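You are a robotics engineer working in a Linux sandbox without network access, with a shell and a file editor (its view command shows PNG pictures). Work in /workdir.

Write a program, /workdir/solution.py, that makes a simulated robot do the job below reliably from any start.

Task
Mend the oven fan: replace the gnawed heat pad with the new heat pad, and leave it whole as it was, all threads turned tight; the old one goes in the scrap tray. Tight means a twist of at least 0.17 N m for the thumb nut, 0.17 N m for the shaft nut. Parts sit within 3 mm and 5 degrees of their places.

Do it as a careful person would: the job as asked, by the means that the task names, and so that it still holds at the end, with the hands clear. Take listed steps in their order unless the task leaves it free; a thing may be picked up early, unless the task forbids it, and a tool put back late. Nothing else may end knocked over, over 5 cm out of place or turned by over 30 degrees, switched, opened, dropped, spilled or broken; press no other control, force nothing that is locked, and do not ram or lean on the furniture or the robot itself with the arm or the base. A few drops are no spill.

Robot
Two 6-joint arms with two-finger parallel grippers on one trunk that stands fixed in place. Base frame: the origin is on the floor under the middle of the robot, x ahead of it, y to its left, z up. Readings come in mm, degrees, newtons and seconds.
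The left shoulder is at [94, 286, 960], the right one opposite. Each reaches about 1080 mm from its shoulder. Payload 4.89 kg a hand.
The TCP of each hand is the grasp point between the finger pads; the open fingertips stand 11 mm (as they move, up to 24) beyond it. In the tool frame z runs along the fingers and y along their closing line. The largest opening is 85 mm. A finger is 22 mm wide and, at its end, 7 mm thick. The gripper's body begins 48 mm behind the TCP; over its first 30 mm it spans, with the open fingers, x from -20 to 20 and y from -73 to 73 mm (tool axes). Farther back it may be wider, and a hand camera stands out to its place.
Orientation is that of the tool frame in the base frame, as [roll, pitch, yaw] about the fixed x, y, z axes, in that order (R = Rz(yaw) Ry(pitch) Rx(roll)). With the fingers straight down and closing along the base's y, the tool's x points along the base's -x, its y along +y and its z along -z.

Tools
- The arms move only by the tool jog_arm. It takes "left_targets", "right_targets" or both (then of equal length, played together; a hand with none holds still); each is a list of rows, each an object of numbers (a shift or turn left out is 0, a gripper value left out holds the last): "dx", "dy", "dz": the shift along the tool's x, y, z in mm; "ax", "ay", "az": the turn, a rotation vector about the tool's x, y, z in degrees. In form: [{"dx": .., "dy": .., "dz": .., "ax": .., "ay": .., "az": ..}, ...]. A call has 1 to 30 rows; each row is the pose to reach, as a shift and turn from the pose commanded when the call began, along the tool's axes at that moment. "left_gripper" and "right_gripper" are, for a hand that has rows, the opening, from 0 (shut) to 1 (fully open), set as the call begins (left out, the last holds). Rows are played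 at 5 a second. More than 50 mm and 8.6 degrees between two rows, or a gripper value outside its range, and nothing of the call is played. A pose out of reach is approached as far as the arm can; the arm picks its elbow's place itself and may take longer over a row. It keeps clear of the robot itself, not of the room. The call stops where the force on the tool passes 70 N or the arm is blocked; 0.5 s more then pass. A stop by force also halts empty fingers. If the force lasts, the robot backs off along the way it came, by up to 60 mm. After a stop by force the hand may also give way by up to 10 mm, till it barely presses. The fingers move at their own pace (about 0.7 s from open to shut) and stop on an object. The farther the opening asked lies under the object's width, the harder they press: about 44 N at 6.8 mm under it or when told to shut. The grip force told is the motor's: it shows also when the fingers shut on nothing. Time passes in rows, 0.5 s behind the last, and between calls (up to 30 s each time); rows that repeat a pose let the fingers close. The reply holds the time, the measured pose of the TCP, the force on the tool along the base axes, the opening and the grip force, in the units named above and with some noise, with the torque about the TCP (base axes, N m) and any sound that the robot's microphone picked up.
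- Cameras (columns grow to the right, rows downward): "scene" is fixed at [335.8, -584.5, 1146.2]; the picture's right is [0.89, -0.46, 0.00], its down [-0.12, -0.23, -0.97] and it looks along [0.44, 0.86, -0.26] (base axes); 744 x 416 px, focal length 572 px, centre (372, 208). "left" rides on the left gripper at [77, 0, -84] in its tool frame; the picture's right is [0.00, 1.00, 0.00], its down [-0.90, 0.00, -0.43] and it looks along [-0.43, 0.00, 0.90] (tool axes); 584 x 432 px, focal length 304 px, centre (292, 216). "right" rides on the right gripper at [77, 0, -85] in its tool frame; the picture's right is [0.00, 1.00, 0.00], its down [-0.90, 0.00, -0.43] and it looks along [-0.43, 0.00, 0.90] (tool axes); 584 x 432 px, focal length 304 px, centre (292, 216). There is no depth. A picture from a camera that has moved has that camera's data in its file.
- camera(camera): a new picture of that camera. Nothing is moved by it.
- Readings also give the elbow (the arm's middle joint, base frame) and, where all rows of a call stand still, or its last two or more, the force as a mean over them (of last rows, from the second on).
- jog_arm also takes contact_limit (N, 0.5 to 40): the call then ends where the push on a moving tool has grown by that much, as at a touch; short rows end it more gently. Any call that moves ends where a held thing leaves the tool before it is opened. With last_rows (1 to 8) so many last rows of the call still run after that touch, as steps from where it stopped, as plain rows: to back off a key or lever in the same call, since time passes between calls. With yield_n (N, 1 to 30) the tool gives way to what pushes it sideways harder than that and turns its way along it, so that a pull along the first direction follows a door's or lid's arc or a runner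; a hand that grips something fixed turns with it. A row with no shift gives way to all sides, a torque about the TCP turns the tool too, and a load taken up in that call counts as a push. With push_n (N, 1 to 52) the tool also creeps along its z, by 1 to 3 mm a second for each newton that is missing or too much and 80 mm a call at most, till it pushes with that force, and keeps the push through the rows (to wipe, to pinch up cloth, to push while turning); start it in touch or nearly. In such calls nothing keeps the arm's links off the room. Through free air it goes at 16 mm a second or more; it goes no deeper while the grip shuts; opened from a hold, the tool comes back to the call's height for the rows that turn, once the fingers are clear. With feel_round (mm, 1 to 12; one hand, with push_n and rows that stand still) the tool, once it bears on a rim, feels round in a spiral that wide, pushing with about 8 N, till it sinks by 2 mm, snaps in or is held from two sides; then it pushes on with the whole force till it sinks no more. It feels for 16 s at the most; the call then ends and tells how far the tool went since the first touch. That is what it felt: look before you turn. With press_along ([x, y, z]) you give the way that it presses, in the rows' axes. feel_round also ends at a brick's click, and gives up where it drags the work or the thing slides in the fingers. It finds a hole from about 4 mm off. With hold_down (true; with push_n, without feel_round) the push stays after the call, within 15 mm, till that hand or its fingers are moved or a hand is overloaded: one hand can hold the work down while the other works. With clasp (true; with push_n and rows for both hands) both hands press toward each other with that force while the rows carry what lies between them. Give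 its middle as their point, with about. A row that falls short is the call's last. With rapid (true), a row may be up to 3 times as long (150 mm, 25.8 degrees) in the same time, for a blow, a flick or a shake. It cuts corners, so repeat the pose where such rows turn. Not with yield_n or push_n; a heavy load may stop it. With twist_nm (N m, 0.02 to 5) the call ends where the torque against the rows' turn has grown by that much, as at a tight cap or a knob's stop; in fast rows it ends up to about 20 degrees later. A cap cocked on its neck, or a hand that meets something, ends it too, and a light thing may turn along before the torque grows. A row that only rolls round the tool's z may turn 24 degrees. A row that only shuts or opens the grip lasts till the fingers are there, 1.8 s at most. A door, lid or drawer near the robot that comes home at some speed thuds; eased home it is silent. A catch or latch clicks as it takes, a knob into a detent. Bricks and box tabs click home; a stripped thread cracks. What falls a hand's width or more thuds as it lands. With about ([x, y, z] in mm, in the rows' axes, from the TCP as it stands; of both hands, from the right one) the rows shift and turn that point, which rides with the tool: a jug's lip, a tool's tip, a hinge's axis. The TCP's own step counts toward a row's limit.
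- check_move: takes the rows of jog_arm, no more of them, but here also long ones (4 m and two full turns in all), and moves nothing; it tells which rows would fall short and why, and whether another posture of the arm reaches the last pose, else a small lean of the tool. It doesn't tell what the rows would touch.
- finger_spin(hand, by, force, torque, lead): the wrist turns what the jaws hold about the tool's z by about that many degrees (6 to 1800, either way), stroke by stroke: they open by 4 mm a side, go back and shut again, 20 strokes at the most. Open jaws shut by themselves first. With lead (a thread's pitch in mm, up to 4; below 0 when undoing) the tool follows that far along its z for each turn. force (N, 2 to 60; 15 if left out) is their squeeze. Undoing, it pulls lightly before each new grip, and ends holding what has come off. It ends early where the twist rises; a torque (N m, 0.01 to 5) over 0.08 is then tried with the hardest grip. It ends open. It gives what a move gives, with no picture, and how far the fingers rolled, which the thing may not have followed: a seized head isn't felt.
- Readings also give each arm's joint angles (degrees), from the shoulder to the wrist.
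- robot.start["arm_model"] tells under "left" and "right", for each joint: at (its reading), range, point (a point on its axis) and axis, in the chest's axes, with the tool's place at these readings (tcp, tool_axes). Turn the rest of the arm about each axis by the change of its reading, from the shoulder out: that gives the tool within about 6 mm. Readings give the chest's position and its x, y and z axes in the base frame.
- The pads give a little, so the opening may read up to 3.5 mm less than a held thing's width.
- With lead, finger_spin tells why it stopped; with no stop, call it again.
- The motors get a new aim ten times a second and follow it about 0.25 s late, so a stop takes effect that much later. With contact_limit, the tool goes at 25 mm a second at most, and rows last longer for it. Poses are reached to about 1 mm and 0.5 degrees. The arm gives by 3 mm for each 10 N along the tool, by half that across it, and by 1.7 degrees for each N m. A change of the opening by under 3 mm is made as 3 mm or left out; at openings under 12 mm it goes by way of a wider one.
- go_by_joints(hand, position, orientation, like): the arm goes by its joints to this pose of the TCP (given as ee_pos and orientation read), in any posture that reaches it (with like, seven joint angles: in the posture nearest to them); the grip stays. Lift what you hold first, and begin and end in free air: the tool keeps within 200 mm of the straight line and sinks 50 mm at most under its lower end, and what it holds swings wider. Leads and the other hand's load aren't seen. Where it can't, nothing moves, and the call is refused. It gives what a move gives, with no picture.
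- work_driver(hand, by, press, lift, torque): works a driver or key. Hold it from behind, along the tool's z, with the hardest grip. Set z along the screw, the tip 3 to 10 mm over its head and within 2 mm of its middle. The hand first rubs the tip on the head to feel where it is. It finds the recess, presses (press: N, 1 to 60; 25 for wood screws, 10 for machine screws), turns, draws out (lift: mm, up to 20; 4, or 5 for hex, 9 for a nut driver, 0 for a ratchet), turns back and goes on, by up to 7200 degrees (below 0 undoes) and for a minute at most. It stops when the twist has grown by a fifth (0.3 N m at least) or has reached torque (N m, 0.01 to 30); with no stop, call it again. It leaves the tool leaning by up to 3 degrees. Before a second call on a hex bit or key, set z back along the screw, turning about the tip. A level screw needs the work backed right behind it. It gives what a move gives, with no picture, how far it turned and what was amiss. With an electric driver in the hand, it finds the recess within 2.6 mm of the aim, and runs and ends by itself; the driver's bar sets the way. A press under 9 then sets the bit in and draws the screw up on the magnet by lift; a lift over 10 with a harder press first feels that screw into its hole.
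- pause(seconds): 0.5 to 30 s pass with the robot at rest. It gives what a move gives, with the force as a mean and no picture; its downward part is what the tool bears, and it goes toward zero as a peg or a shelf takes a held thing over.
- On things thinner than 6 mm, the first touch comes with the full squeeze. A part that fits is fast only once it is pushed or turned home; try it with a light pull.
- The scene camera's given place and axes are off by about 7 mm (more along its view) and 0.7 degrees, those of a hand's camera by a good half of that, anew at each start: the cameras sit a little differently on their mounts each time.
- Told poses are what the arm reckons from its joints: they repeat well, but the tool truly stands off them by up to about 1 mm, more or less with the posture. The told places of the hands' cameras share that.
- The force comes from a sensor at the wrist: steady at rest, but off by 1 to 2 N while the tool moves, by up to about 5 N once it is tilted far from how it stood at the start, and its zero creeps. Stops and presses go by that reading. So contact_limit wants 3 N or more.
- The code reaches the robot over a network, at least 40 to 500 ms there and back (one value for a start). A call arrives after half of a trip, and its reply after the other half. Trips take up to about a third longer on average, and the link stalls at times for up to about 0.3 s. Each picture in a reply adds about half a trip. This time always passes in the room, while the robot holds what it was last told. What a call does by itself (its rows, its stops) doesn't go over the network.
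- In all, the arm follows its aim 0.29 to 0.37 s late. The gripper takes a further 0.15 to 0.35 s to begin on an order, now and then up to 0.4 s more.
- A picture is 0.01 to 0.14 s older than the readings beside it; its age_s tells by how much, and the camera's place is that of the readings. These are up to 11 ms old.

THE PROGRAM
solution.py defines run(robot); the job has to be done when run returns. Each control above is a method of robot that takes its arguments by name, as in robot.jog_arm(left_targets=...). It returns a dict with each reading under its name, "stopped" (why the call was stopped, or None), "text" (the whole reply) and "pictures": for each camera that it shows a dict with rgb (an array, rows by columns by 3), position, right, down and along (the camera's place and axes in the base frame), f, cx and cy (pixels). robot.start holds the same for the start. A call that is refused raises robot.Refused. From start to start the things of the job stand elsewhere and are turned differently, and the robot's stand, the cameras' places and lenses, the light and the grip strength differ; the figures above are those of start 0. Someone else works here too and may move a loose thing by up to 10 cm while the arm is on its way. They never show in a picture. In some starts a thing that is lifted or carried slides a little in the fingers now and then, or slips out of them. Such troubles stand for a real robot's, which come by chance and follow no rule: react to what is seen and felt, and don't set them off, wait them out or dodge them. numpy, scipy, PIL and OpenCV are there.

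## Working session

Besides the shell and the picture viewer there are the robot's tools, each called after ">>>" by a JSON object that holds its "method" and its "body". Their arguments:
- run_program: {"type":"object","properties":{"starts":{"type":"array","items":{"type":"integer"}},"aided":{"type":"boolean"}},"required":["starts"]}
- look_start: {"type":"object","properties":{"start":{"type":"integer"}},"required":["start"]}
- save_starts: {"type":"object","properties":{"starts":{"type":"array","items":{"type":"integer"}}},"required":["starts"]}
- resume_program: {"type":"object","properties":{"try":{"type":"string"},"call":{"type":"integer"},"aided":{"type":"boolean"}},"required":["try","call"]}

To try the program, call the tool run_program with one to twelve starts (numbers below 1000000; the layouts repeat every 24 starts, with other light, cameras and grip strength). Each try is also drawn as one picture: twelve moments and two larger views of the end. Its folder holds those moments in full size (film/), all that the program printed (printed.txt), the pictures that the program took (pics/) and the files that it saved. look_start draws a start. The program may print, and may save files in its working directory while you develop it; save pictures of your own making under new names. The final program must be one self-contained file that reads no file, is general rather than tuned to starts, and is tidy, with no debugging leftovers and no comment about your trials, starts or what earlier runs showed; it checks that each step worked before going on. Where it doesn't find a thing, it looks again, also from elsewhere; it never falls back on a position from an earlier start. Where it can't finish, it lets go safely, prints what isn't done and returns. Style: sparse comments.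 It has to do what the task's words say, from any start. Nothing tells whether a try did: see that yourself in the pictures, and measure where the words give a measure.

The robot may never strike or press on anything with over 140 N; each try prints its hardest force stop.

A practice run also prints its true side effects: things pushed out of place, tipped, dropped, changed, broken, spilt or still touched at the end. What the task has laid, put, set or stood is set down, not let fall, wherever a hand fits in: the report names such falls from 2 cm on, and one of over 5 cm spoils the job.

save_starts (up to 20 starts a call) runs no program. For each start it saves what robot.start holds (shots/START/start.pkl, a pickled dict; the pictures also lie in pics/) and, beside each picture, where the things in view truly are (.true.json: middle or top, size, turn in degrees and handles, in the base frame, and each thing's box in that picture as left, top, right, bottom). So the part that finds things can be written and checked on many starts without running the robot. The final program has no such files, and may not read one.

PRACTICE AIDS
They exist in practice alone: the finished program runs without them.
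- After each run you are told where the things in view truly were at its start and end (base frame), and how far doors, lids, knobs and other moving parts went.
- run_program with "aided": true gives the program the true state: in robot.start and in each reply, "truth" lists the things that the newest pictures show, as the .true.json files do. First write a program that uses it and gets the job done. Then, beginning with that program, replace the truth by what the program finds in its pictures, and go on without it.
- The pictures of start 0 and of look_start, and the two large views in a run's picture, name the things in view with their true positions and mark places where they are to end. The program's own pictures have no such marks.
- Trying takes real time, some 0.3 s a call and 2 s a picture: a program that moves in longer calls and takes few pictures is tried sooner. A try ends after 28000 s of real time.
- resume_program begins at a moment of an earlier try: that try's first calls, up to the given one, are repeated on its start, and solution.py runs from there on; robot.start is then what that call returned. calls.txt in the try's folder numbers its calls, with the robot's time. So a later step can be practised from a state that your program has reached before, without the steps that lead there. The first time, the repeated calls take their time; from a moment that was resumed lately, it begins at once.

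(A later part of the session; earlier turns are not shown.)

```bash
cd /workdir && sed -n 370,725p src/e_job.py
```

```text
        def dragged(way):
            return arm.within_reach(shifted(tool, way), 40, fingertip(0))

        def room(way):
            points = np.vstack([outline + share * way for share in (0.15, 0.3, 0.6, 1)])
            gaps = np.minimum(scene.gaps(dots(points), part), on_plan(scene.inland, points))
            trouble = self.strain(dragged(way), shut, part) + 2 * self.overreach(shifted(part.pose, way))
            return gaps.mean() + 2 * min(0, gaps.min()) - trouble / 8

        if tool is None or self.clearance(tool, shut, part) < -1.5:
            return False
        tried.append(tool)
        way, above = max(at_height(circle(36), 0), key=room), raised(tool, 4 if part.is_nut else 20)
        with suppress(Blocked):
            self.travel(arm.within_reach(backed(above, APPROACH)), 0)
            if arm.feel_to(above, 4, 15, -tool[:3, 2]) < 3:
                arm.feel_to(raised(tool, -3), 4, 20)
                end = raised(dragged(way), arm.aim[2, 3] - tool[2, 3])
                arm.follow([arm.aim] * 7 + arm.path(arm.aim, end, 2.5), push_n=7, press_along=arm.downward)
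                arm.rise(5)
            arm.back_off(max(20, APPROACH + (arm.aim - above)[:3, 3] @ tool[:3, 2]))
        self.search(part)
        return True

    def is_cramped(self, part, grasp):
        tool = part.pose @ grasp.tool
        return self.clearance(tool, grasp, part) < 0 or self.wall_gap(tool) < 45

    def pick(self, part, bound_for):
        arm, failed, pressed = self.arm, [], []
        for _ in range(16):
            pose, grasp = part.pose, self.choose_grasp(part, bound_for, failed)
            flat = part.is_nut or part.is_slab and abs(pose[2, 2]) > 0.8
            slides = flat and part.shape.lowest(pose) < self.scene.bench + 20
            drags = 8 if grasp is None else 3 if self.is_cramped(part, grasp) else -1
            if slides and len(pressed) < drags + len(failed) and self.drag_clear(part, pressed):
                continue
            if grasp is None:
                self.search(part)
                if abs(step_between(pose, part.pose)).max() < 3:
                    raise Unfinished(f'the {part.name} lies where the hand does not fit')
                continue
            try:
                if self.approach(part, grasp) and (self.grab if grasp.lined_up is None else self.pry_up)(part, grasp):
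                    return
            except Blocked:
                failed.append(pose @ grasp.tool)
                continue
            arm.grip(grasp.opening)
            arm.back_off(max(0, APPROACH + (arm.aim - pose @ grasp.tool)[:3, 3] @ arm.aim[:3, 2]))
            if not self.scene.locate(self.look(), part) or abs(step_between(pose, part.pose)).max() < 3:
                failed.append(pose @ grasp.tool)
                self.search(part)
        raise Unfinished(f'the {part.name} could not be picked up')

    def fetch(self, part, bound_for=None):
        if part.is_nut and self.scene.is_on_pin(part) and tilt_of(part.pose) < 15:
            self.unscrew(part)
        else:
            self.pick(part, bound_for)

    # Setting down

    def choose_spot(self, part, failed):
        """A bare place for the held part, near its seat and away from the bench's edges, the more so if it rolls."""
        arm, scene, grasp = self.arm, self.scene, self.grasp
        stood = attitude(part.shape, grasp.tool, grasp.width)
        stood = np.eye(4) if stood is None else stood
        room = depth_in(tidied(scene.bare, 5, 3) & ~scene.taken(8))
        grid = np.mgrid[-390:391:15, -390:391:15].reshape(2, -1).T
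        places = at_height(grid + scene.seat(part)[:2, 3], scene.bench)
        brink = np.maximum(0, 120 + tilt_of(stood) / 2 - on_plan(scene.inland, places))
        costs = norm(grid, axis=1) + 5 * np.maximum(0, 120 - scene.leeway(places)) + brink
        if not part.is_slab or tilt_of(stood) > 30:
            costs += 2 * brink + np.maximum(0, grid @ scene.front[:2])
        options = []
        for yaw in yaw_of(self.load_at(arm.tool)) + np.arange(0, 360, 30):
            spare = np.min([on_plan(room, places + frame(yaw=yaw)[:3, 0] * x) - radius for x, radius in part.room], 0)
            total = costs / 12 + np.maximum(0, 15 - spare) / 3 + 2 * np.maximum(0, -spare)
            options += [(total[i], (places[i], yaw)) for i in np.flatnonzero(spare > -10)]

        def trouble(spot):
            tool = frame(*spot[0], spot[1]) @ stood @ grasp.tool
            if max(arm.stretch(raised(tool, 70)), arm.stretch(backed(tool, 60))) > MAX_STRETCH:
                return np.inf
            return self.strain(tool, grasp) + 60 * likeness(tool, failed)

        spot = cheapest(options, trouble, 160)
        if spot is None:
            raise Unfinished(f'there is no room to put the {part.name} down')
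        return frame(*spot[0], spot[1]) @ stood

    def set_down(self, pose):
        """Returns whether the held part came to rest at the pose's height; if so it is let go and looked at."""
        arm, part = self.arm, self.held
        self.travel(self.tool_for(raised(pose, 38), 0))
        self.check_hold()
        tool = self.tool_for(pose)
        tool = raised(tool, part.shape.lowest(pose) - part.shape.lowest(self.load_at(tool)))
        arm.move(raised(tool, 22), step=15)
        short = arm.feel_to(raised(tool, -6), 4, 14) - 6
        self.check_grip()
        if short > 7:
            arm.rise(30)
            return False
        doubtful = tilt_of(pose) > 8 or not self.holds_squarely()
        self.release()
        part.pose[2, 3] = pose[2, 3]
        arm.back_off(60)
        if doubtful or not self.scene.locate(self.look(), part):
            self.search(part)
        return True

    def park(self, part):
        failed = []
        for _ in range(5):
            spot = self.choose_spot(part, failed)
            with suppress(Blocked):
                if self.set_down(spot):
                    return
                self.ring(self.arm.tool, 230, (-60, 60))
            failed.append(spot @ self.grasp.tool)
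        raise Unfinished(f'the {part.name} could not be put down')

    def lay_in_tray(self, part):
        """Returns whether the held part was set down in the tray."""
        scene, tray = self.scene, self.scene.tray

        def trouble(place):
            return self.strain_at(tray.pose @ place)

        places = [(np.hypot(x, y) / 10, frame(x, y, 4, yaw)) for x, y, yaw in product((0, -8, 8), (0, -8, 8), (0, 180))]
        place = cheapest(places, trouble, np.inf)
        if place is None:
            return False
        # From right above, the part would hide the tray.
        beside = min((tray.pose @ place @ frame(0, y, 100) for y in (-90, 90)),
                     key=lambda pose: apart(pose, self.arm.aim) + 2 * self.overreach(pose))
        self.travel(self.cleared(beside @ self.grasp.tool))
        if not scene.locate(self.look(), tray):
            return False
        place = cheapest(places, trouble, np.inf)
        return place is not None and self.set_down(tray.pose @ place)

    def slip_over(self, part):
        """Lower the held part over its pins and let it go there. Returns whether it went down."""
        arm = self.arm
        rest = raised(self.scene.seat(part), THREAD * part.is_nut)
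        turns = range(0, 360, 15) if part.is_nut else (0, 180) if part is self.scene.new_pad else (0,)
        rest = cheapest([(0, rest @ frame(yaw=yaw)) for yaw in turns],
                        lambda pose: self.strain_at(raised(pose, 10)), np.inf)
        if rest is None:
            return False
        lift = self.scene.bench + part.guide + 11 - rest[2, 3]
        for attempt in range(3):
            self.travel(raised(self.tool_for(rest, lift), lift))
            if self.check_hold():
                arm.move(raised(self.tool_for(rest, lift), lift))
            tool = self.tool_for(rest, lift)
            short = arm.feel_to(raised(tool, -4), 5, 18 if part.is_nut else 12) - 4
            self.check_grip()
            if short > 3 and (part.is_nut or attempt):
                arm.jog([np.zeros(6)] * 2, push_n=8, feel_round=4 + attempt, press_along=arm.downward)
                self.check_grip()
            if arm.tool[2, 3] < tool[2, 3] + 3:
                self.release()
                return True
            arm.rise(tool[2, 3] + lift - arm.tool[2, 3], 8)
        return False

    # Threads

    def free_swing(self, nut):
        """The swing at which the fingers close across the plate, far from its flanges and from the shaft."""
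        return wrap(yaw_of(self.scene.fan) - self.arm.bearing(self.scene.seat(nut)), 180)

    def stroke_ends(self, nut):
        """Swings at which open fingers clear the flanges. A leaning hand keeps its knuckles short of the shaft."""
        free, swings = self.free_swing(nut), np.arange(-164, 165, 2)
        if nut.offset:
            if lean_of(self.turning_pose(nut, 0, free)) > 0.2:
                return free - 55, free + 55
            swings = swings[abs(wrap(swings - free, 180)) > 50]
        return [swings[abs(swings - end).argmin()] for end in (-150, 150)]

    def turning_pose(self, nut, rise, swing):
        """A hand that has to lean holds the nut higher, to clear the plate."""
        seat = frame(*nut.felt) @ self.scene.seat(nut)
        tool = pointing_down(*seat[:3, 3], self.arm.bearing(seat) + swing)
        tool = self.arm.within_reach(raised(tool, nut.grip + fingertip(nut.width)), 20, fingertip(nut.width) - 6)
        return raised(tool, rise + lean_of(tool) / 4)

    def grip_nut(self, nut):
        self.arm.grip(nut.width - 12)
        if abs(self.arm.width - nut.width) > 4:
            self.arm.grip(nut.width + 15)
            raise Slipped(f'the {nut.name} is not between the fingers')

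    def loosen_grip(self, nut):
        self.arm.grip(nut.width + 8)

    def turn_nut(self, nut, *stroke, **options):
        """One stroke. The pin pulls the hand toward its true place, which is noted."""
        self.arm.roll(*stroke, **options)
        nut.felt = np.clip(nut.felt + 0.6 * (self.arm.tool - self.arm.aim)[:2, 3], -3, 3)

    def lifts_freely(self):
        arm, start, low = self.arm, self.arm.aim, self.arm.tool[2, 3]
        arm.follow([raised(start, 3)] * 3)
        if arm.tool[2, 3] > low + 0.7 and arm.rise(6, 2, contact_limit=10):
            return True
        arm.move(start)
        return False

    def unscrew(self, nut):
        arm, (start, end) = self.arm, self.stroke_ends(nut)
        advance, rise = PITCH * (end - start) / 360, np.clip((nut.pose - self.scene.seat(nut))[2, 3], 0, THREAD)
        tool = self.turning_pose(nut, rise, start)
        self.travel(backed(tool, 26), nut.width + 10)
        if arm.feel_to(tool, 5, 8, -tool[:3, 2]) > 2.5:
            raise Unfinished(f'the fingers do not get round the {nut.name}')
        for _ in range(round(2 * THREAD / advance)):
            self.grip_nut(nut)
            self.turn_nut(nut, end - start, min(advance, THREAD - rise))
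            rise = min(rise + advance, THREAD)
            if rise > THREAD - 1.5 and self.lifts_freely():
                pose = frame(*backed(arm.tool, -nut.grip - fingertip(nut.width))[:3, 3], yaw_of(arm.tool))
                self.take(nut, fit([arm.look()], nut.shape, pose, (0.05, 0.5, 5, 0, 0, 0))[0], nut.width)
                return
            self.loosen_grip(nut)
            arm.hop_to(self.turning_pose(nut, rise, start))
        raise Unfinished(f'the {nut.name} does not come off')

    def tighten(self, nut):
        """Turn on in small steps till the nut is tight. Returns the twist that was reached."""
        arm, idle = self.arm, self.arm.moment
        self.grip_nut(nut)
        total = most = 0.0
        while total < 60 and most < TIGHT:
            angle = np.clip((TIGHT - arm.moment + idle) / 0.03, 3, 8)
            arm.jog([(0, 0, 0, 0, 0, angle)] * 3)
            total, most = total + angle, max(most, arm.moment - idle)
        self.loosen_grip(nut)
        return most

    def screw_down(self, nut):
        """Turn the nut, which lies on its thread, till it is tight. Returns whether it has gone all the way down."""
        arm, (end, start) = self.arm, self.stroke_ends(nut)
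        advance, rise, resisted, nut.felt = PITCH * (start - end) / 360, THREAD, False, (0, 0)
        arm.move(self.turning_pose(nut, rise, arm.swing(arm.aim)), step=5)
        for _ in range(round(4 * THREAD / advance)):
            swing = self.free_swing(nut) + 10 if resisted else start
            arm.hop_to(self.turning_pose(nut, rise, swing))
            if not resisted:
                self.grip_nut(nut)
                arm.jog([(0, 0, 1, 0, 0, 0)])
                self.turn_nut(nut, end - start, -min(advance, rise), 23 if rise > 1.5 else 11, twist_nm=0.1)
                resisted = arm.stopped
                self.loosen_grip(nut)
            elif (reached := self.tighten(nut)) >= TIGHT_ENOUGH:
                print(f'The {nut.name} {"is tight" if rise < 1 else "jams"} at {reached:.2f} N m.')
                nut.pose = raised(self.scene.seat(nut), rise)
                return rise < 1
            else:
                resisted = False
            rise = max(rise - PITCH * (swing - arm.swing(arm.tool)) / 360, 0)
        raise Unfinished(f'the {nut.name} does not get tight')

    # Steps

    def survey(self):
        self.find_fan()
        views = self.look_from(self.near_fan(*place) for place in ((-110, 140, 260), (-110, 0, 260), (-130, -180, 260)))
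        for part in (self.scene.tray, self.scene.new_pad):
            if not self.scene.identify(views, part, self.scene.fan):
                self.search(part)
        self.scene.chart(views[-1], under_things=True)

    def remove(self, part):
        if not self.scene.stands_on_bench(part):
            self.fetch(part)
            self.park(part)
        return self.scene.stands_on_bench(part)

    def scrap(self, part):
        scene = self.scene
        self.fetch(part)
        if not (self.holds_squarely() and self.lay_in_tray(part)):
            self.park(part)
        if not scene.locate(self.look(), scene.tray):
            self.search(scene.tray)
        return tilt_of(part.pose) < 5 and scene.is_in_tray(apply(part.pose, part.shape.corners))

    def refit(self, part):
        seat = self.scene.seat(part)
        self.fetch(part, None if part is self.scene.new_pad else seat)
        if not (self.holds_squarely() and self.slip_over(part)):
            return False
        down = not part.is_nut or self.screw_down(part)
        self.arm.back_off(35 if part.is_nut else 45, 15)
        if down and self.is_seated(part):
            part.pose, part.fitted = seat, True
        return part.fitted

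    def persist(self, step, part):
        """Try a step till it has worked. In between, the part is put down or looked for."""
        for _ in range(10):
            try:
                with suppress(Blocked):
                    if step(part):
                        return
                if self.held:
                    self.park(part)
            except Slipped as reason:
                print(f'Trying again: {reason}.')
                self.search(part)
        raise Unfinished(f'all tries with the {part.name} failed')

    def steps(self):
        scene = self.scene
        stack = [scene.plate, *scene.thumb_nuts, scene.impeller, scene.shaft_nut]
        steps = [('find the fan, the new pad and the tray', self.survey)]
        for part in stack[::-1]:
            steps.append((f'take off the {part.name}', partial(self.persist, self.remove, part)))
            if part is scene.impeller:
                steps.append(('measure the studs', self.measure_studs))
        steps.append(('put the gnawed pad in the tray', partial(self.persist, self.scrap, scene.old_pad)))
        for part in [scene.new_pad] + stack:
            steps.append((f'fit the {part.name}', partial(self.persist, self.refit, part)))
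        return steps

    def withdraw(self):
        if self.held:
            self.park(self.held)
        if self.scene.inland is not None:
            self.arm.grip(self.arm.width + 8)
            self.arm.back_off(40)
            self.travel(self.near_fan(-200, 0, 280), FULL_OPENING)


def run(robot):
    job = Job(robot)
    steps = job.steps()
    try:
        while steps:
            steps[0][1]()
            steps.pop(0)
    except (Unfinished, Slipped, robot.Refused) as reason:
        print(f'Stopped: {reason}. Not done: {"; ".join(name for name, _ in steps)}.')
    try:
        job.withdraw()
    except (Unfinished, Slipped, robot.Refused) as reason:
        print(f'The hand could not be cleared: {reason}.')
    if not steps:
        print('The heat pad is replaced and the fan is whole again.')
```

```bash
cd /workdir && cat src/z_dev.py src/y_inject.py; cat t40.py; cat t37.py; cat mkresume.py
```

```text
# ---- development wrapper ----
import pickle, traceback, time
_LOG = open('log.txt', 'w')
_SHOTS = []
_S = dict(t=0, truth=[], n=0, depth=0)
np.set_printoptions(suppress=True, precision=2, linewidth=220)
def _log(*a):
    print(f"{_S['t']:7.1f} #{_S['n']:<4d}" + '  ' * _S['depth'], *a, file=_LOG, flush=True)
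def _fmt(x):
    if isinstance(x, Part): return x.name + (f'{x.offset:+.0f}' if x.offset else '')
    if isinstance(x, np.ndarray) and x.shape == (4, 4): return f"<{x[0,3]:.1f} {x[1,3]:.1f} {x[2,3]:.1f} y{yaw_of(x):.1f} t{tilt_of(x):.1f}>"
    if isinstance(x, (float, np.floating)): return f'{x:.2f}'
    if isinstance(x, (tuple, list)): return '(' + ' '.join(_fmt(y) for y in x[:8]) + ')'
    if isinstance(x, Grasp): return f'{_fmt(x.tool)} w{x.width:.0f}/{x.opening:.0f}'
    if isinstance(x, View): return f'view{getattr(x, "no", "")}'
    return str(x)
_NAMES = {'new pad': 'new heat pad', 'gnawed pad': 'gnawed heat pad', 'impeller': 'fan impeller'}
def _true(part):
    return ' '.join(f"T{t['centre']} y{t['yaw']} t{t.get('tilt')} z{t.get('foot_top_z')}" for t in _S['truth'] or [] if t['name'] == _NAMES.get(part.name, part.name) and 'centre' in t)
def _wrap(cls, name, pre=False, post=None):
    f = getattr(cls, name)
    def g(self, *a, **k):
        if pre: _log(name, *map(_fmt, a))
        _S['depth'] += 1
        try: r = f(self, *a, **k)
        except Exception as e:
            _S['depth'] -= 1; _log(name, 'RAISED', repr(e)); raise
        _S['depth'] -= 1
        if post: _log(name, *map(_fmt, a), '->', _fmt(r), post(self, *a))
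        return r
    setattr(cls, name, g)
for _n in 'drag_clear pry_up remove refit pick park scrap lay_in_tray set_down slip_over unscrew screw_down tighten search survey measure_studs withdraw release'.split():
    _wrap(Job, _n, True)
_hold = lambda s: step_between(frame(pitch=180), inverse(s.grasp.tool))
_acc = Scene.accept
def _acc2(self, part, found, least):
    r = _acc(self, part, found, least)
    rs = sorted(found, key=lambda x: -x[0]); _S['rs'] = ' '.join([f'{x[0]:.2f}' for x in rs[:1]] + [f'alt {x[0]:.2f}/t{tilt_of(x[1]):.0f}' for x in rs if x[0] > 0.3 and abs(x[1] - rs[0][1])[:3, 2:].max() > 0.9 and (abs(x[1] - rs[0][1])[:3, 3].max() > 6 or abs(x[1] - rs[0][1])[:3, 2].max() > 0.5)][:1])
    return r
Scene.accept = _acc2
_wrap(Scene, 'locate', post=lambda s, v, p, *a: _fmt(p.pose) + ' ' + _S['rs'] + ' ' + _true(p))
_wrap(Scene, 'identify', post=lambda s, v, p, *a: _fmt(p.pose) + ' ' + _S['rs'] + ' ' + _true(p))
_wrap(Job, 'seat_error', post=lambda s, p: _true(p))
_wrap(Job, 'check_hold', post=lambda s: f"{_hold(s)} {_fmt(s.load_at(s.arm.tool))} {_true(s.held)}")
_wrap(Job, 'take', post=lambda s, p, *a: f"{_hold(s)} w{s.arm.width} {_true(p)}")
_wrap(Job, 'choose_spot', post=lambda *a: '')
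_wrap(Job, 'choose_grasp', post=lambda s, p, *a: '')
_wrap(Job, 'calibrate', post=lambda s, *a: f"fan {_fmt(s.scene.fan)} blades {s.scene.blades:.2f} mount {step_between(np.eye(4), s.arm.mount)}")
_wrap(Job, 'measure_studs', post=lambda s: f"fan {_fmt(s.scene.fan)} blades {s.scene.blades:.2f}")
_wrap(Job, 'lifts_freely', post=lambda s: '')
_wrap(Job, 'tighten', post=lambda s, n: f'felt {n.felt}')
_route = Job.route
def _route2(self, goal, width):
    r = _route(self, goal, width)
    if self.held: _log('carry', f'{max(self.held.shape.lowest(self.load_at(p)) for p in r) - self.scene.bench:.0f} high', len(r), 'rows, swing', round(self.arm.swing(r[0])), round(self.arm.swing(r[-1])))
    return r
Job.route = _route2
_CALLS = open('moves.txt', 'w')
class _Robot:
    def __init__(self, robot):
        self._r = robot; self.start = robot.start; self.Refused = robot.Refused
    def __getattr__(self, name):
        def call(**k):
            _S['n'] += 1
            r = getattr(self._r, name)(**k)
            _S['t'] = r.get('t', _S['t'])
            if name == 'camera': _S['truth'] = r.get('truth'); _S['pic'] = r['pictures'][k['camera']]
            elif 't' in r:
                h = 'left' if 'left_targets' in k or k.get('hand') == 'left' else 'right'
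                extra = ' | '.join(l[:200] for l in r['text'].split('\n') if l and not l.startswith(('t:', 'left_', 'right_', 'chest', 'left joints', 'right joints', 'stops so far', 'hardest press')))
                rows = k.get(h + '_targets', [])
                print(f"{_S['t']:7.1f} #{_S['n']} {name} n={len(rows)}", np.array(list(rows[-1].values())) if rows else '', {a: b for a, b in k.items() if 'targets' not in a},
                      *[r[h + '_' + x] for x in ('ee_pos', 'orientation', 'ft_force', 'moment', 'width')], extra, file=_CALLS, flush=True)
                if extra and not ('contact_limit' in k and 'changed by as much' in extra and '|' not in extra): _log('   >>', extra[:150], r[h + '_ee_pos'], r[h + '_ft_force'], r[h + '_moment'], r[h + '_width'])
            return r
        return call
_look = Arm.look
def _look2(self):
    v = _look(self); v.no = len(_SHOTS)
    pic = dict(_S['pic']); pic['rgb'] = cv2.imencode('.jpg', pic['rgb'], [cv2.IMWRITE_JPEG_QUALITY, 96, cv2.IMWRITE_JPEG_SAMPLING_FACTOR, cv2.IMWRITE_JPEG_SAMPLING_FACTOR_444])[1]
    j = _S.get('job')
    _SHOTS.append(dict(tag=f"#{_S['n']}", pic=pic, p=self.tool[:3, 3], R=self.tool[:3, :3], w=self.width, truth=_S['truth'], mount=self.mount,
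                       fan=j.scene.fan, held=j.held and j.scene.parts.index(j.held), hold=j.grasp and inverse(j.grasp.tool), poses=[p.pose for p in j.scene.parts]))
    return v
Arm.look = _look2
_init = Job.__init__
def _init2(self, robot):
    _init(self, robot); _S['job'] = self
Job.__init__ = _init2
_run = run
def run(robot):
    t0 = time.process_time()
    try: _run(_Robot(robot))
    except Exception as e:
        _log('CRASH', traceback.format_exc()); print('CRASH', repr(e)[:200])
    finally:
        _log('cpu', round(time.process_time() - t0))
        pickle.dump(_SHOTS, open('shots.pkl', 'wb'))
        if _S.get('job'): cv2.imwrite('free.png', _S['job'].scene.bare.astype('uint8') * 155 + _S['job'].scene.top.astype('uint8') * 100)

# ---- injected drops (development only) ----
_travel = Job.travel
_DROPS = {}
def _travel2(self, goal, width=None):
    arm = self.arm
    if 'rng' not in _DROPS: _DROPS['rng'] = np.random.default_rng(int(abs(self.arms[0].home[:3, 3] @ (1000, 100, 10) + self.arms[1].home[:3, 3] @ (7, 70, 700))) + SEED)
    rng = _DROPS['rng']
    if self.held:
        route = self.route(goal, arm.width)
        key = self.held, _S.get('phase')
        if len(route) > 7 and key not in _DROPS and rng.random() < CHANCE.get(self.held.name, 0.35):
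            _DROPS[key] = True
            k = rng.integers(1, len(route) - 4)
            arm.follow(route[:k])
            w = self.grasp.width
            _log('INJECT', self.held.name, _fmt(self.load_at(arm.tool)))
            arm.follow([route[k - 1]] + route[k:k + 3], w + 12)
            arm.grip(w - 12)
            self.check_grip()
    return _travel(self, goal, width)
Job.travel = _travel2
_persist = Job.persist
def _persist2(self, step, part):
    _S['phase'] = step.__name__ + str(self.scene.old_pad.fitted)
    return _persist(self, step, part)
Job.persist = _persist2
SEED, CHANCE = 79, {"impeller": 0.3, "clamp plate": 0.4, "gnawed pad": 0.5, "thumb nut": 0.45}
from t37 import *
sh,sc,job=mkjob('067_start45',45,56); arm=job.arm
print(len(sh), [s['tag'] for s in sh[50:]])
print(sc.outline.max(0),sc.outline.min(0))
for p in sc.parts: print(p.name,show(p.pose))
for xyz,rpy in (((749.1,502.8,862.2),(172.2,-44.4,-83.1)),((639.4,360.6,776.9),(179.8,-44.6,-93.4))):
    t=frame(*xyz,rpy[2],rpy[1],rpy[0]); print(job.wall_gap(t),arm.wrist(t)[0])
job.held=sc.plate; sc.plate.pose=None; job.grasp=Grasp(inverse(frame(pitch=180)@twist(np.array([-18.2,0.99,-28.11,0.08,135.3,-0.16]))),56,70); arm.aim=arm.tool=t
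st=job.strain; res=[]
def st2(tool,g,but=None):
    r=st(tool,g,but); res.append((round(min(r,999)),tool[:3,3].round(),round(yaw_of(tool)),round(job.wall_gap(tool)),round(job.clearance(tool,g)),round(arm.swing(tool)))); return r
job.strain=st2
spot=job.choose_spot(sc.plate,[]); print(show(spot),job.wall_gap(spot@job.grasp.tool),len(res))
for r in sorted(res,key=lambda r:r[0])[:25]: print(r)
im=np.dstack([sc.bare*120+sc.top*100,(sc.inland>0)*200,sc.taken(0)*255]).astype('uint8'); cv2.imwrite('m.png',cv2.resize(im,None,fx=2,fy=2,interpolation=0)[500:])
import sys,json
sys.argv=sys.argv[:1]
from t36 import *
exec(open('/workdir/src/e_job.py').read())
def mkjob(run,start,i):
    sh=load(run+'/'); sc=scene_at(sh,i,1)
    class R: pass
    R.start=pickle.load(open(f'/workdir/shots/{start%24}/start.pkl','rb'))
    job=Job(R); job.scene=sc; job.arm=job.arms[int(sc.fan[1,3]<0)]
    for p in sc.parts: p.fitted=False
    return sh,sc,job
if __name__=='__main__':
    sh,sc,job=mkjob('059_start480039',480039,38); b=sc.bench; arm=job.arm
    sc.thumb_nuts[0].pose=frame(818,91,b); sc.thumb_nuts[1].pose=frame(908,329,b); sc.plate.pose=frame(669,261,b,-90); sc.impeller.pose=frame(742,427,b)
    pad=sc.old_pad; pad.pose=frame(1029,38,b,-110); sc.tray.pose=frame(915,-24,b,-58)
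    for n in (260,262,264,268,270,272,275,279,291,293,297,302,304,307,317,319,323,328,330,333): sc.chart(picview('058_start480039',n,sh))
    for p in sc.parts: print(p.name,show(p.pose))
    t0=time.time(); g=job.choose_grasp(pad,None,[]); print(g,time.time()-t0)
    shut=Grasp(None,0,0); res=[]
    for cost,tool in pad.presses():
        tool=arm.within_reach(tool,40,fingertip(0))
        res.append((round(cost+job.strain(tool,shut,pad),1),round(lean_of(tool)),round(arm.swing(tool)),round(job.clearance(tool,shut,pad),1),round(arm.stretch(tool)),round(job.wall_gap(tool)),tool[:3,3].round()))
    for r in sorted(res,key=lambda r:r[0])[:8]: print(r)
    print('vertical stretch',arm.stretch(pointing_down(1029,38,b+27)))
    im=np.dstack([sc.bare*120+sc.top*100,(sc.inland>0)*200,sc.taken(0)*255]).astype('uint8'); cv2.imwrite('m.png',cv2.resize(im,None,fx=2,fy=2,interpolation=0)); print(im.shape,PLAN_CORNER,CELL)
    tool=min((arm.within_reach(t,40,fingertip(0)) for c,t in pad.presses()),key=lambda t:job.strain(t,shut,pad))
    balls=np.vstack([arm.balls(tool,0)-np.r_[by*tool[:3,2],0] for by in (0,20,45,75)])
    lee=sc.leeway(balls[:,:3]); banks=0.45*(balls[:,2]-b)+0.9*np.maximum(lee,-130)-balls[:,3]/2; g=sc.gaps(balls,pad)
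    print(banks.min(),balls[banks.argmin()],lee[banks.argmin()],g.min(),balls[g.argmin()])
    c=to_cells(np.array([[1029,38,0],[915,-24,0],[818,247,0]]))
    im=cv2.resize(im,None,fx=2,fy=2,interpolation=0)
    for p in c: cv2.circle(im,tuple((p*2).astype(int)),4,(255,255,255),-1)
    cv2.imwrite('m.png',im[450:1200,150:760])
    res=[]
    for cost,tool in pad.presses():
        l0=lean_of(tool); d=tool[:3,2]
        tool=arm.within_reach(tool,40,fingertip(0))
        if l0>1:
            balls=np.vstack([arm.balls(tool,0)-np.r_[by*tool[:3,2],0] for by in (0,20,45,75)]); g=sc.gaps(balls,pad)
            res.append((round(cost+job.strain(tool,shut,pad),1),round(lean_of(tool)),d.round(2),round(arm.swing(tool)),round(job.clearance(tool,shut,pad),1),round(arm.stretch(tool)),tool[:3,3].round(),balls[g.argmin()].round(),round(g.min())))
    for r in sorted(res,key=lambda r:r[0])[:8]: print(*r)
    for r in sorted(res,key=lambda r:-r[4])[:8]: print(*r)
# usage: mkresume.py RUN VIEW PARTINDEX FIRSTSTEP LASTSTEP -> appends a harness that restores the scene at that view
from t9 import *
import base64, zlib
run,i,pi,a,b=sys.argv[1],*map(int,sys.argv[2:6])
sh=load(run+'/'); sc=scene_at(sh,i,1)
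log=open(f'runs/{run}/log.txt').read()
blades=float(re.findall(r'blades (\S+)',log)[-1])
state=dict(fan=sh[i]['fan'].tolist(),mount=sh[i]['mount'].tolist(),poses=[None if p.pose is None else p.pose.tolist() for p in sc.parts],
  fitted=[bool(p.fitted) for p in sc.parts],blades=blades,
  maps=[base64.b64encode(zlib.compress(np.packbits(m).tobytes())).decode() for m in (sc.bare,sc.top)])
open('solution.py','a').write(f'''
_STATE = {state!r}
import base64, zlib
_steps0 = Job.steps
def _steps(self):
    sc = self.scene
    sc.fan, sc.blades = np.array(_STATE['fan']), _STATE['blades']
    self.arm = self.arms[int(sc.fan[1, 3] < 0)]; self.arm.mount = np.array(_STATE['mount'])
    for p, q, f in zip(sc.parts, _STATE['poses'], _STATE['fitted']): p.pose, p.fitted = (None if q is None else np.array(q)), f
    sc.bare, sc.top = [np.unpackbits(np.frombuffer(zlib.decompress(base64.b64decode(m)), np.uint8)).reshape(sc.bare.shape) > 0 for m in _STATE['maps']]
    part = sc.parts[{pi}]; part.fitted = False
    def again():
        self.look(); self.search(part)
    return [('again', again)] + _steps0(self)[{a}:{b}]
Job.steps = _steps
''')
```

```bash
cd /workdir && cat src/a_geometry.py; sed -n 1,203p src/b_parts.py
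```

```text
"""Replace the heat pad of the oven fan. Lengths are in mm, angles in degrees."""
from contextlib import suppress
from dataclasses import dataclass, replace
from functools import cache, cached_property, partial
from itertools import combinations, product

import cv2
import numpy as np
from numpy.linalg import inv as inverse, norm
from scipy.ndimage import map_coordinates
from scipy.spatial.transform import Rotation

UP = np.array([0.0, 0.0, 1.0])


class Unfinished(Exception):
    pass


class Blocked(Unfinished):
    pass


class Slipped(Exception):
    pass


# Geometry

def frame(x=0.0, y=0.0, z=0.0, yaw=0.0, pitch=0.0, roll=0.0):
    pose = np.eye(4)
    pose[:3, :3] = Rotation.from_euler('xyz', [roll, pitch, yaw], degrees=True).as_matrix()
    pose[:3, 3] = x, y, z
    return pose


def twist(step):
    """The pose of a shift followed by a rotation vector."""
    pose = np.eye(4)
    pose[:3] = np.c_[Rotation.from_rotvec(step[3:], degrees=True).as_matrix(), step[:3]]
    return pose


def step_between(start, end):
    pose = inverse(start) @ end
    return np.r_[pose[:3, 3], Rotation.from_matrix(pose[:3, :3]).as_rotvec(degrees=True)]


def turn_between(a, b):
    """The shortest rotation vector that takes one direction to another."""
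    axis = np.cross(a, b)
    return np.degrees(np.arctan2(norm(axis), a @ b)) * axis / max(norm(axis), 1e-12)


def pointing_down(x=0.0, y=0.0, z=0.0, yaw=0.0, lean=0.0):
    return frame(x, y, z, yaw, 180 - lean)


def apply(pose, points):
    return points @ pose[:3, :3].T + pose[:3, 3]


def shifted(pose, by):
    pose = pose.copy()
    pose[:3, 3] += by
    return pose


def raised(pose, by):
    return shifted(pose, by * UP)


def backed(tool, by):
    return shifted(tool, -by * tool[:3, 2])


def turned(pose, turn, pivot):
    return twist(np.r_[pivot, turn]) @ shifted(pose, -pivot)


def yaw_of(pose):
    return np.degrees(np.arctan2(-pose[0, 1], pose[1, 1]))


def tilt_of(pose):
    return np.degrees(np.arccos(np.clip(pose[2, 2], -1, 1)))


def lean_of(tool):
    return 180 - tilt_of(tool)


def apart(a, b):
    return norm(a[:2, 3] - b[:2, 3])


def wrap(angle, period=360):
    return (angle + period / 2) % period - period / 2


def ridge(heights):
    """The indices at which a string stretched over the heights bends."""
    corners = [0]
    while corners[-1] < len(heights) - 1:
        rises = heights[corners[-1] + 1:] - heights[corners[-1]]
        slopes = rises / np.arange(1, len(rises) + 1)
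        corners.append(corners[-1] + 1 + np.flatnonzero(slopes > slopes.max() - 0.2)[-1])
    return corners


def likeness(pose, others):
    return sum(np.exp(-norm(step_between(pose, other) / 18)) for other in others)


def cheapest(options, extra_cost, limit):
    """The best of the (cost, option) pairs once an extra cost is added, or None if all pass the limit."""
    best = None
    for cost, option in sorted(options, key=lambda pair: pair[0]):
        if cost >= limit:
            break
        cost += extra_cost(option)
        if cost < limit:
            best, limit = option, cost
    return best


def circle(radius, x=0.0):
    angles = np.linspace(0, 2 * np.pi, int(np.clip(3.5 * radius, 16, 96)), endpoint=False)
    return np.c_[x + radius * np.cos(angles), radius * np.sin(angles)]


def rectangle(length, width, x=0.0, y=0.0, yaw=0.0):
    corners = np.array([[1, 1], [-1, 1], [-1, -1], [1, -1]]) * [length / 2, width / 2] + [x, y]
    return corners @ frame(yaw=yaw)[:2, :2].T


def at_height(outline, z):
    return np.c_[outline, np.full(len(outline), float(z))]


def sides(outline, z):
    return list(zip(at_height(outline, z), at_height(np.roll(outline, -1, 0), z)))


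def sample(lines):
    """Points and tangents along the lines."""
    samples = [np.zeros((0, 6))]
    for start, end in lines:
        length = norm(end - start)
        if length > 1.0:
            count = max(1, round(length / 3.5))
            points = start + np.outer((np.arange(count) + 0.5) / count, end - start)
            samples.append(np.c_[points, np.tile((end - start) / length, (count, 1))])
    return np.vstack(samples)


class Shape:
    """Convex prisms (outline, low, high), the main one first, and flat marks (outline, height) such as holes."""

    def __init__(self, prisms, marks=()):
        self.prisms, self.marks = list(prisms), list(marks)
        self.planes, self.hulls, lines = [], [], []
        for outline, low, high in self.prisms:
            runs = np.roll(outline, -1, 0) - outline
            normals = np.c_[runs[:, 1], -runs[:, 0]] / norm(runs, axis=1)[:, None]
            walls = np.c_[at_height(normals, 0), -(normals * outline).sum(1)]
            self.planes.append(np.vstack([walls, [0, 0, 1, -high], [0, 0, -1, low]]))
            self.hulls.append(np.vstack([at_height(outline, low), at_height(outline, high)]))
            lines += sides(outline, low) + sides(outline, high)
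            if len(outline) == 4:
                lines += zip(at_height(outline, low), at_height(outline, high))
        self.samples = sample(lines + [side for mark in self.marks for side in sides(*mark)])
        self.corners = np.vstack(self.hulls)
        outline, low, high = self.prisms[0]
        self.middle = (low + high) / 2 * UP
        rim = sample(sides(outline, low) + sides(outline, high))[:, :3]
        self.rim = rim[np.linspace(0, len(rim), 48, endpoint=False).astype(int)] - self.middle

    def under(self, other, x=0.0, z=0.0):
        """This shape with another one standing on it."""
        return Shape(self.prisms + [(o + [x, 0], a + z, b + z) for o, a, b in other.prisms],
                     self.marks + [(o + [x, 0], a + z) for o, a in other.marks])

    def hides(self, points, eye):
        hidden = np.zeros(len(points), bool)
        for planes in self.planes:
            height = points @ planes[:, :3].T + planes[:, 3] + 0.25
            rate = (eye - points) @ planes[:, :3].T + 1e-9
            enter = np.where(rate < 0, -height / rate, 0).max(1)
            leave = np.where(rate > 0, -height / rate, 1).min(1)
            hidden |= enter < leave
        return hidden

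    def edges(self, eye):
        """Points and tangents of the edges that show from the eye."""
        flanks = []
        for (outline, low, high), planes in zip(self.prisms, self.planes):
            if len(outline) > 4:
                facing = planes[:-2, :3] @ eye + planes[:-2, 3] > 0
                rim = outline[facing != np.roll(facing, 1)]
                flanks += zip(at_height(rim, low), at_height(rim, high))
        samples = np.vstack([self.samples, sample(flanks)])
        samples = samples[~self.hides(samples[:, :3], eye)]
        return samples[:, :3], samples[:, 3:]

    def distance(self, points):
        return np.min([(points @ p[:, :3].T + p[:, 3]).max(1) for p in self.planes], axis=0)

    def lowest(self, pose):
        return apply(pose, self.corners)[:, 2].min()

    def standing(self, pose, floor):
        return raised(pose, floor - self.lowest(pose))

    def flipped(self, pose):
        return pose @ frame(*2 * self.middle, pitch=180)

    def settled(self, pose, floor):
        """The pose laid on the floor with the nearest of its sides."""
        axis = abs(pose[2, :3]).argmax()
        turn = turn_between(pose[:3, axis] * np.sign(pose[2, axis]), UP)
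        return self.standing(turned(pose, turn, apply(pose, self.middle)), floor)


# The hand

FULL_OPENING = 85.0
MAX_LEAN = 76.0
PALM = np.array(list(product((-20, 20), (-30, 30), (-48, -78))))


def fingertip(width):
    """How far the fingertips stand beyond the TCP."""
    return np.sqrt(57.15 ** 2 - (width / 2 - 5.3) ** 2) - 32.6


def finger_hulls(width):
    inner, tip = width / 2, fingertip(width)
    pads = [(11, inner + y, tip + z) for y in (0, 8) for z in (0, -38)]
    backs = [(9, inner + 7, tip - 3), (9, inner + 13, tip - 6), (13, inner + 7, tip - 42), (13, inner + 20, tip - 42)]
    links = [(19, inner + 1, tip - 42), (14, inner + 20, tip - 38), (14, inner + 36, tip - 54),
             (20, 0, -72), (20, 73, -70)]
    return [np.array([(sx * x, sy * y, z) for x, y, z in corners for sx in (-1, 1)])
            for corners in (pads, backs, links) for sy in (-1, 1)]


@cache
def hand_balls(width):
    """The fingers, the body, the camera and the wrist as balls (x, y, z, radius) in the tool's frame."""
    points = np.vstack([np.linspace(a, b, 5) for hull in finger_hulls(width) for a, b in combinations(hull, 2)])
    points = points[np.unique((points / (7, 7, 11)).round(), axis=0, return_index=True)[1]]
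    points = np.vstack([points, *finger_hulls(width)])
    return np.vstack([dots(points),
                      [(x, y, -54, 6) for x in (-14, 14) for y in np.linspace(-67, 67, 11)],
                      [(x, y, -78, 14) for x in (50, 70, 90) for y in (-16, 0, 16)],
                      np.c_[at_height(circle(34)[::8], -92), np.full(12, 14)],
                      [(0, 0, -135, 52), (0, 0, -185, 55), (0, 0, -242, 62)]])


def dots(points):
    return np.c_[points, np.zeros(len(points))]


def placed(pose, balls):
    return np.c_[apply(pose, balls[:, :3]), balls[:, 3]]


def underside(balls):
    return (balls[:, 2] - balls[:, 3]).min()


def attitude(shape, tool, width):
    """How a shape can be stood at height 0 by a tool at this pose in its frame: as upright as the hand allows."""
    hand, turn = placed(tool, hand_balls(round(width))), turn_between(tool[:3, 2], -UP)
    for share in np.linspace(0, 1, int(norm(turn) / 4) + 2):
        pose = shape.standing(twist(np.r_[0, 0, 0, share * turn]), 0)
        if lean_of(pose @ tool) < MAX_LEAN and underside(placed(pose, hand)) > 1.2:
            return pose
    return None


@dataclass
class Grasp:
    tool: np.ndarray                # in the part's frame
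    width: float
    opening: float
    lined_up: np.ndarray = None     # the same, once a part pinched askew has swung into line


# The parts, each with its origin in the middle of its underside

STUD = 52.0
STUD_TOP, SHAFT_TOP = 99.0, 140.0
PITCH, THREAD = 1.0, 6.0


def bores(middle, outer, z):
    return [(circle(outer, -STUD), z), (circle(middle), z), (circle(outer, STUD), z)]


PAD = Shape([(rectangle(135.8, 53.9), 0, 12.8)], bores(6.9, 4.45, 12.8))
PLATE = Shape([(rectangle(147.6, 55.8), 0, 2.8)] + [(rectangle(55.6, 1.8, y=y), 2.8, 15.8) for y in (-27, 27)],
              bores(6.55, 4.25, 2.8) + bores(6.55, 4.25, 0))
THUMB_NUT = Shape([(circle(12.3), 4.3, 13.5), (circle(7), 0, 4.3)], [(circle(3.6), 13.6), (circle(3.6), 0)])
IMPELLER = Shape([(circle(63.6), 0, 1.2), (circle(13.3), 1.2, 18)]
                 + [(rectangle(25, 1, x=50.6, yaw=a), 1.2, 14.6) for a in range(0, 360, 45)],
                 [(circle(3.6), 18)])
SHAFT_NUT = Shape([(circle(12.7), 0.5, 17.2)])
TRAY = Shape([(rectangle(178, 118), 0, 25)])
TRAY_WALLS = Shape([(rectangle(178, 118), 0, 3)] + [(rectangle(178, 4, y=y), 0, 25) for y in (-57, 57)]
                   + [(rectangle(4, 118, x=x), 0, 25) for x in (-87, 87)])
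ROTOR = IMPELLER.under(SHAFT_NUT, z=18)
CLAMP = PLATE.under(THUMB_NUT, -STUD, 3).under(THUMB_NUT, STUD, 3)
COIL = Shape([(rectangle(34, 32, y=45), 0, 58)])
BRACKET = Shape([(rectangle(162, 44), 65, 69.5), (rectangle(58, 60), 0, 46), (rectangle(30, 30), 46, 65),
                 (circle(3.5), 69.5, SHAFT_TOP), *COIL.prisms]
                + [prism for side in (-1, 1) for prism in ((circle(3, side * STUD), 69.5, STUD_TOP),
                                                           (rectangle(6, 44, x=side * 78), 0, 65),
                                                           (rectangle(18, 22, x=side * 89), 0, 8))])

# Bounds on log(G/R), log(G/B) and log brightness, all taken relative to the bench top.
COLOURS = {
    'bench': ((-0.055, -0.07, -1.3), (0.1, 0.12, 0.3)),
    'white': ((-0.22, -0.3, 0.1), (0.05, 0.03, 2)),
    'light': ((-0.2, -0.25, -0.45), (-0.06, 0.04, 2)),
    'grey': ((-0.2, -0.25, -1.1), (-0.06, 0.0, 0.4)),
    'black': ((-0.25, -0.2, -3), (-0.06, 0.08, -0.42)),
    'brass': ((-0.55, 0.36, -1.5), (-0.15, 1.2, 2)),
    'brown': ((-0.5, 0.03, -1.6), (-0.17, 0.38, 0.1)),
    'red': ((-1.5, -0.2, -2), (-0.55, 0.2, 0.3)),
}
METALS = ('light', 'grey', 'brass')

# How far a fit may shift a shape along, and turn it about, three level axes.
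ROUND = (30, 30, 0, 0, 0, 0)
FLAT = (30, 30, 0, 0, 0, 30)
LEVEL = (30, 30, 30, 0, 0, 30)
FREE = (30, 30, 30, 30, 30, 30)


@dataclass(eq=False)
class Part:
    name: str
    shape: Shape
    colour: str
    period: float           # its symmetry about the upright; 0 if it is round
    width: float = 0.0      # where it is gripped
    grip: float = 0.0       # height of the fingertips over its underside
    offset: float = 0.0     # its seat along the bracket,
    level: float = 0.0      # and over the bench
    pose: np.ndarray = None
    fitted: bool = True
    felt: tuple = (0, 0)    # how far its pin is felt to stand from where it is seen

    @property
    def is_nut(self):
        return self.period == 0

    @property
    def is_slab(self):
        return self.period == 180

    @property
    def slack(self):
        return ROUND if self.is_nut else FLAT

    @property
    def guide(self):
        """Height of the pin that it goes over."""
        return STUD_TOP if self.offset else SHAFT_TOP

    @property
    def room(self):
        """Discs (x, radius) that it needs on the bench, fingers included."""
        return {0: [(0, 40)], 45: [(0, 78)], 180: [(-48, 48), (0, 58), (48, 48)]}[self.period]

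    def pinches(self):
        """Where the fingertips can close on it, as (cost, tool pose without their length, width)."""
        offsets = {PAD: (0, -22, 22, -44, 44), PLATE: (0, -20, 20), IMPELLER: (0,)}.get(self.shape, (0, -4, 4, -8, 8))
        leans = range(-30, 31, 15) if self.shape is IMPELLER else range(-165, 166, 15)
        _, low, high = self.shape.prisms[0]
        flank = np.linspace(low * UP, high * UP, 30)
        for x, lean, higher, depth in product(offsets, leans, (0, 4, -4), (5, 1.5)):
            pinch = pointing_down(x, 0, self.grip + 5 + higher, lean=lean) @ frame(z=depth)
            cost = 8 * any((x, lean, higher, depth - 5)) + abs(x) / 10 + abs(higher) / 3 + (5 - depth) / 2
            across, _, along = apply(inverse(pinch), flank).T
            covered = (high - low) * np.mean((abs(across) < 10) & (along < -1))
            if not self.is_nut or covered > 2.5:
                yield cost + self.is_nut * (4 * max(0, 5 - covered) + abs(x)), pinch, self.width
        if self.is_slab:
            thickness = self.shape.corners[:, 2].max()
            for x, lean, roll in product(offsets, (0, -20, 20, -40, 40), (-90, 90)):
                edge = frame(x, 0, thickness / 2, roll=roll) @ frame(z=6 - self.width / 2, pitch=lean)
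                yield 8 + abs(x) / 10 + abs(lean) / 10, edge @ frame(z=8), thickness

    def presses(self):
        """Where the shut fingertips can bear on it, as (cost, tool pose). Leaning, they reach past its middle."""
        spread = ([0], (0, -4, 4), range(-60, 61, 10)) if self.is_nut else ((0, -30, 30, -55, 55), [0], (0, 45))
        for along, aside, lean, yaw in product(*spread, range(0, 360, 15)):
            x, y, z = apply(self.pose, self.shape.middle + (along, 0, 0))
            top = apply(self.pose, self.shape.corners)[:, 2].max() if self.is_nut else z
            edge = frame(x, y, top, yaw) @ frame(aside, -5 * np.sign(lean), pitch=180, roll=lean)
            yield abs(along) / 8 + abs(aside) / 2 + abs(lean) / 6, edge @ frame(0, -7 * np.sign(lean), -fingertip(0))

    @cached_property
    def grasps(self):
        """(Cost, grasp) pairs. Those from which it can't be stood upright cost more."""
        grasps = []
        for cost, pinch, width in self.pinches():
            tool = backed(pinch, fingertip(width))
            stood = attitude(self.shape, tool, width)
            if stood is not None and apply(inverse(tool), self.shape.corners)[:, 2].min() > -32:
                cost += 0.6 * tilt_of(stood) + lean_of(stood @ tool) / 10
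                for yaw in np.arange(0, 360, self.period or 15) + 22.5 * (self.shape is IMPELLER):
                    grasps += [(cost + extra, Grasp(frame(yaw=yaw) @ tool, width, width + play))
                               for extra, play in ((0, 20 if self.is_slab else 15), (4, 9))]
        return grasps + (list(rim_grasps()) if self.shape is IMPELLER else [])


def rim_grasps():
    """Grasps for an overturned impeller: one finger slants in under its rim, between two blades."""
    for yaw, skew, side in product(np.arange(22.5, 360, 45), (0, 18, 36), (0, 180)):
        rim = frame(yaw=yaw) @ frame(63.6, 0, 0.6, pitch=-90)
        tip = frame(0, 0, 13 - fingertip(1), 90 + side)
        yield 40 + skew / 3, Grasp(rim @ frame(pitch=skew) @ frame(x=-skew / 4) @ tip, 1, 22, rim @ tip)
```

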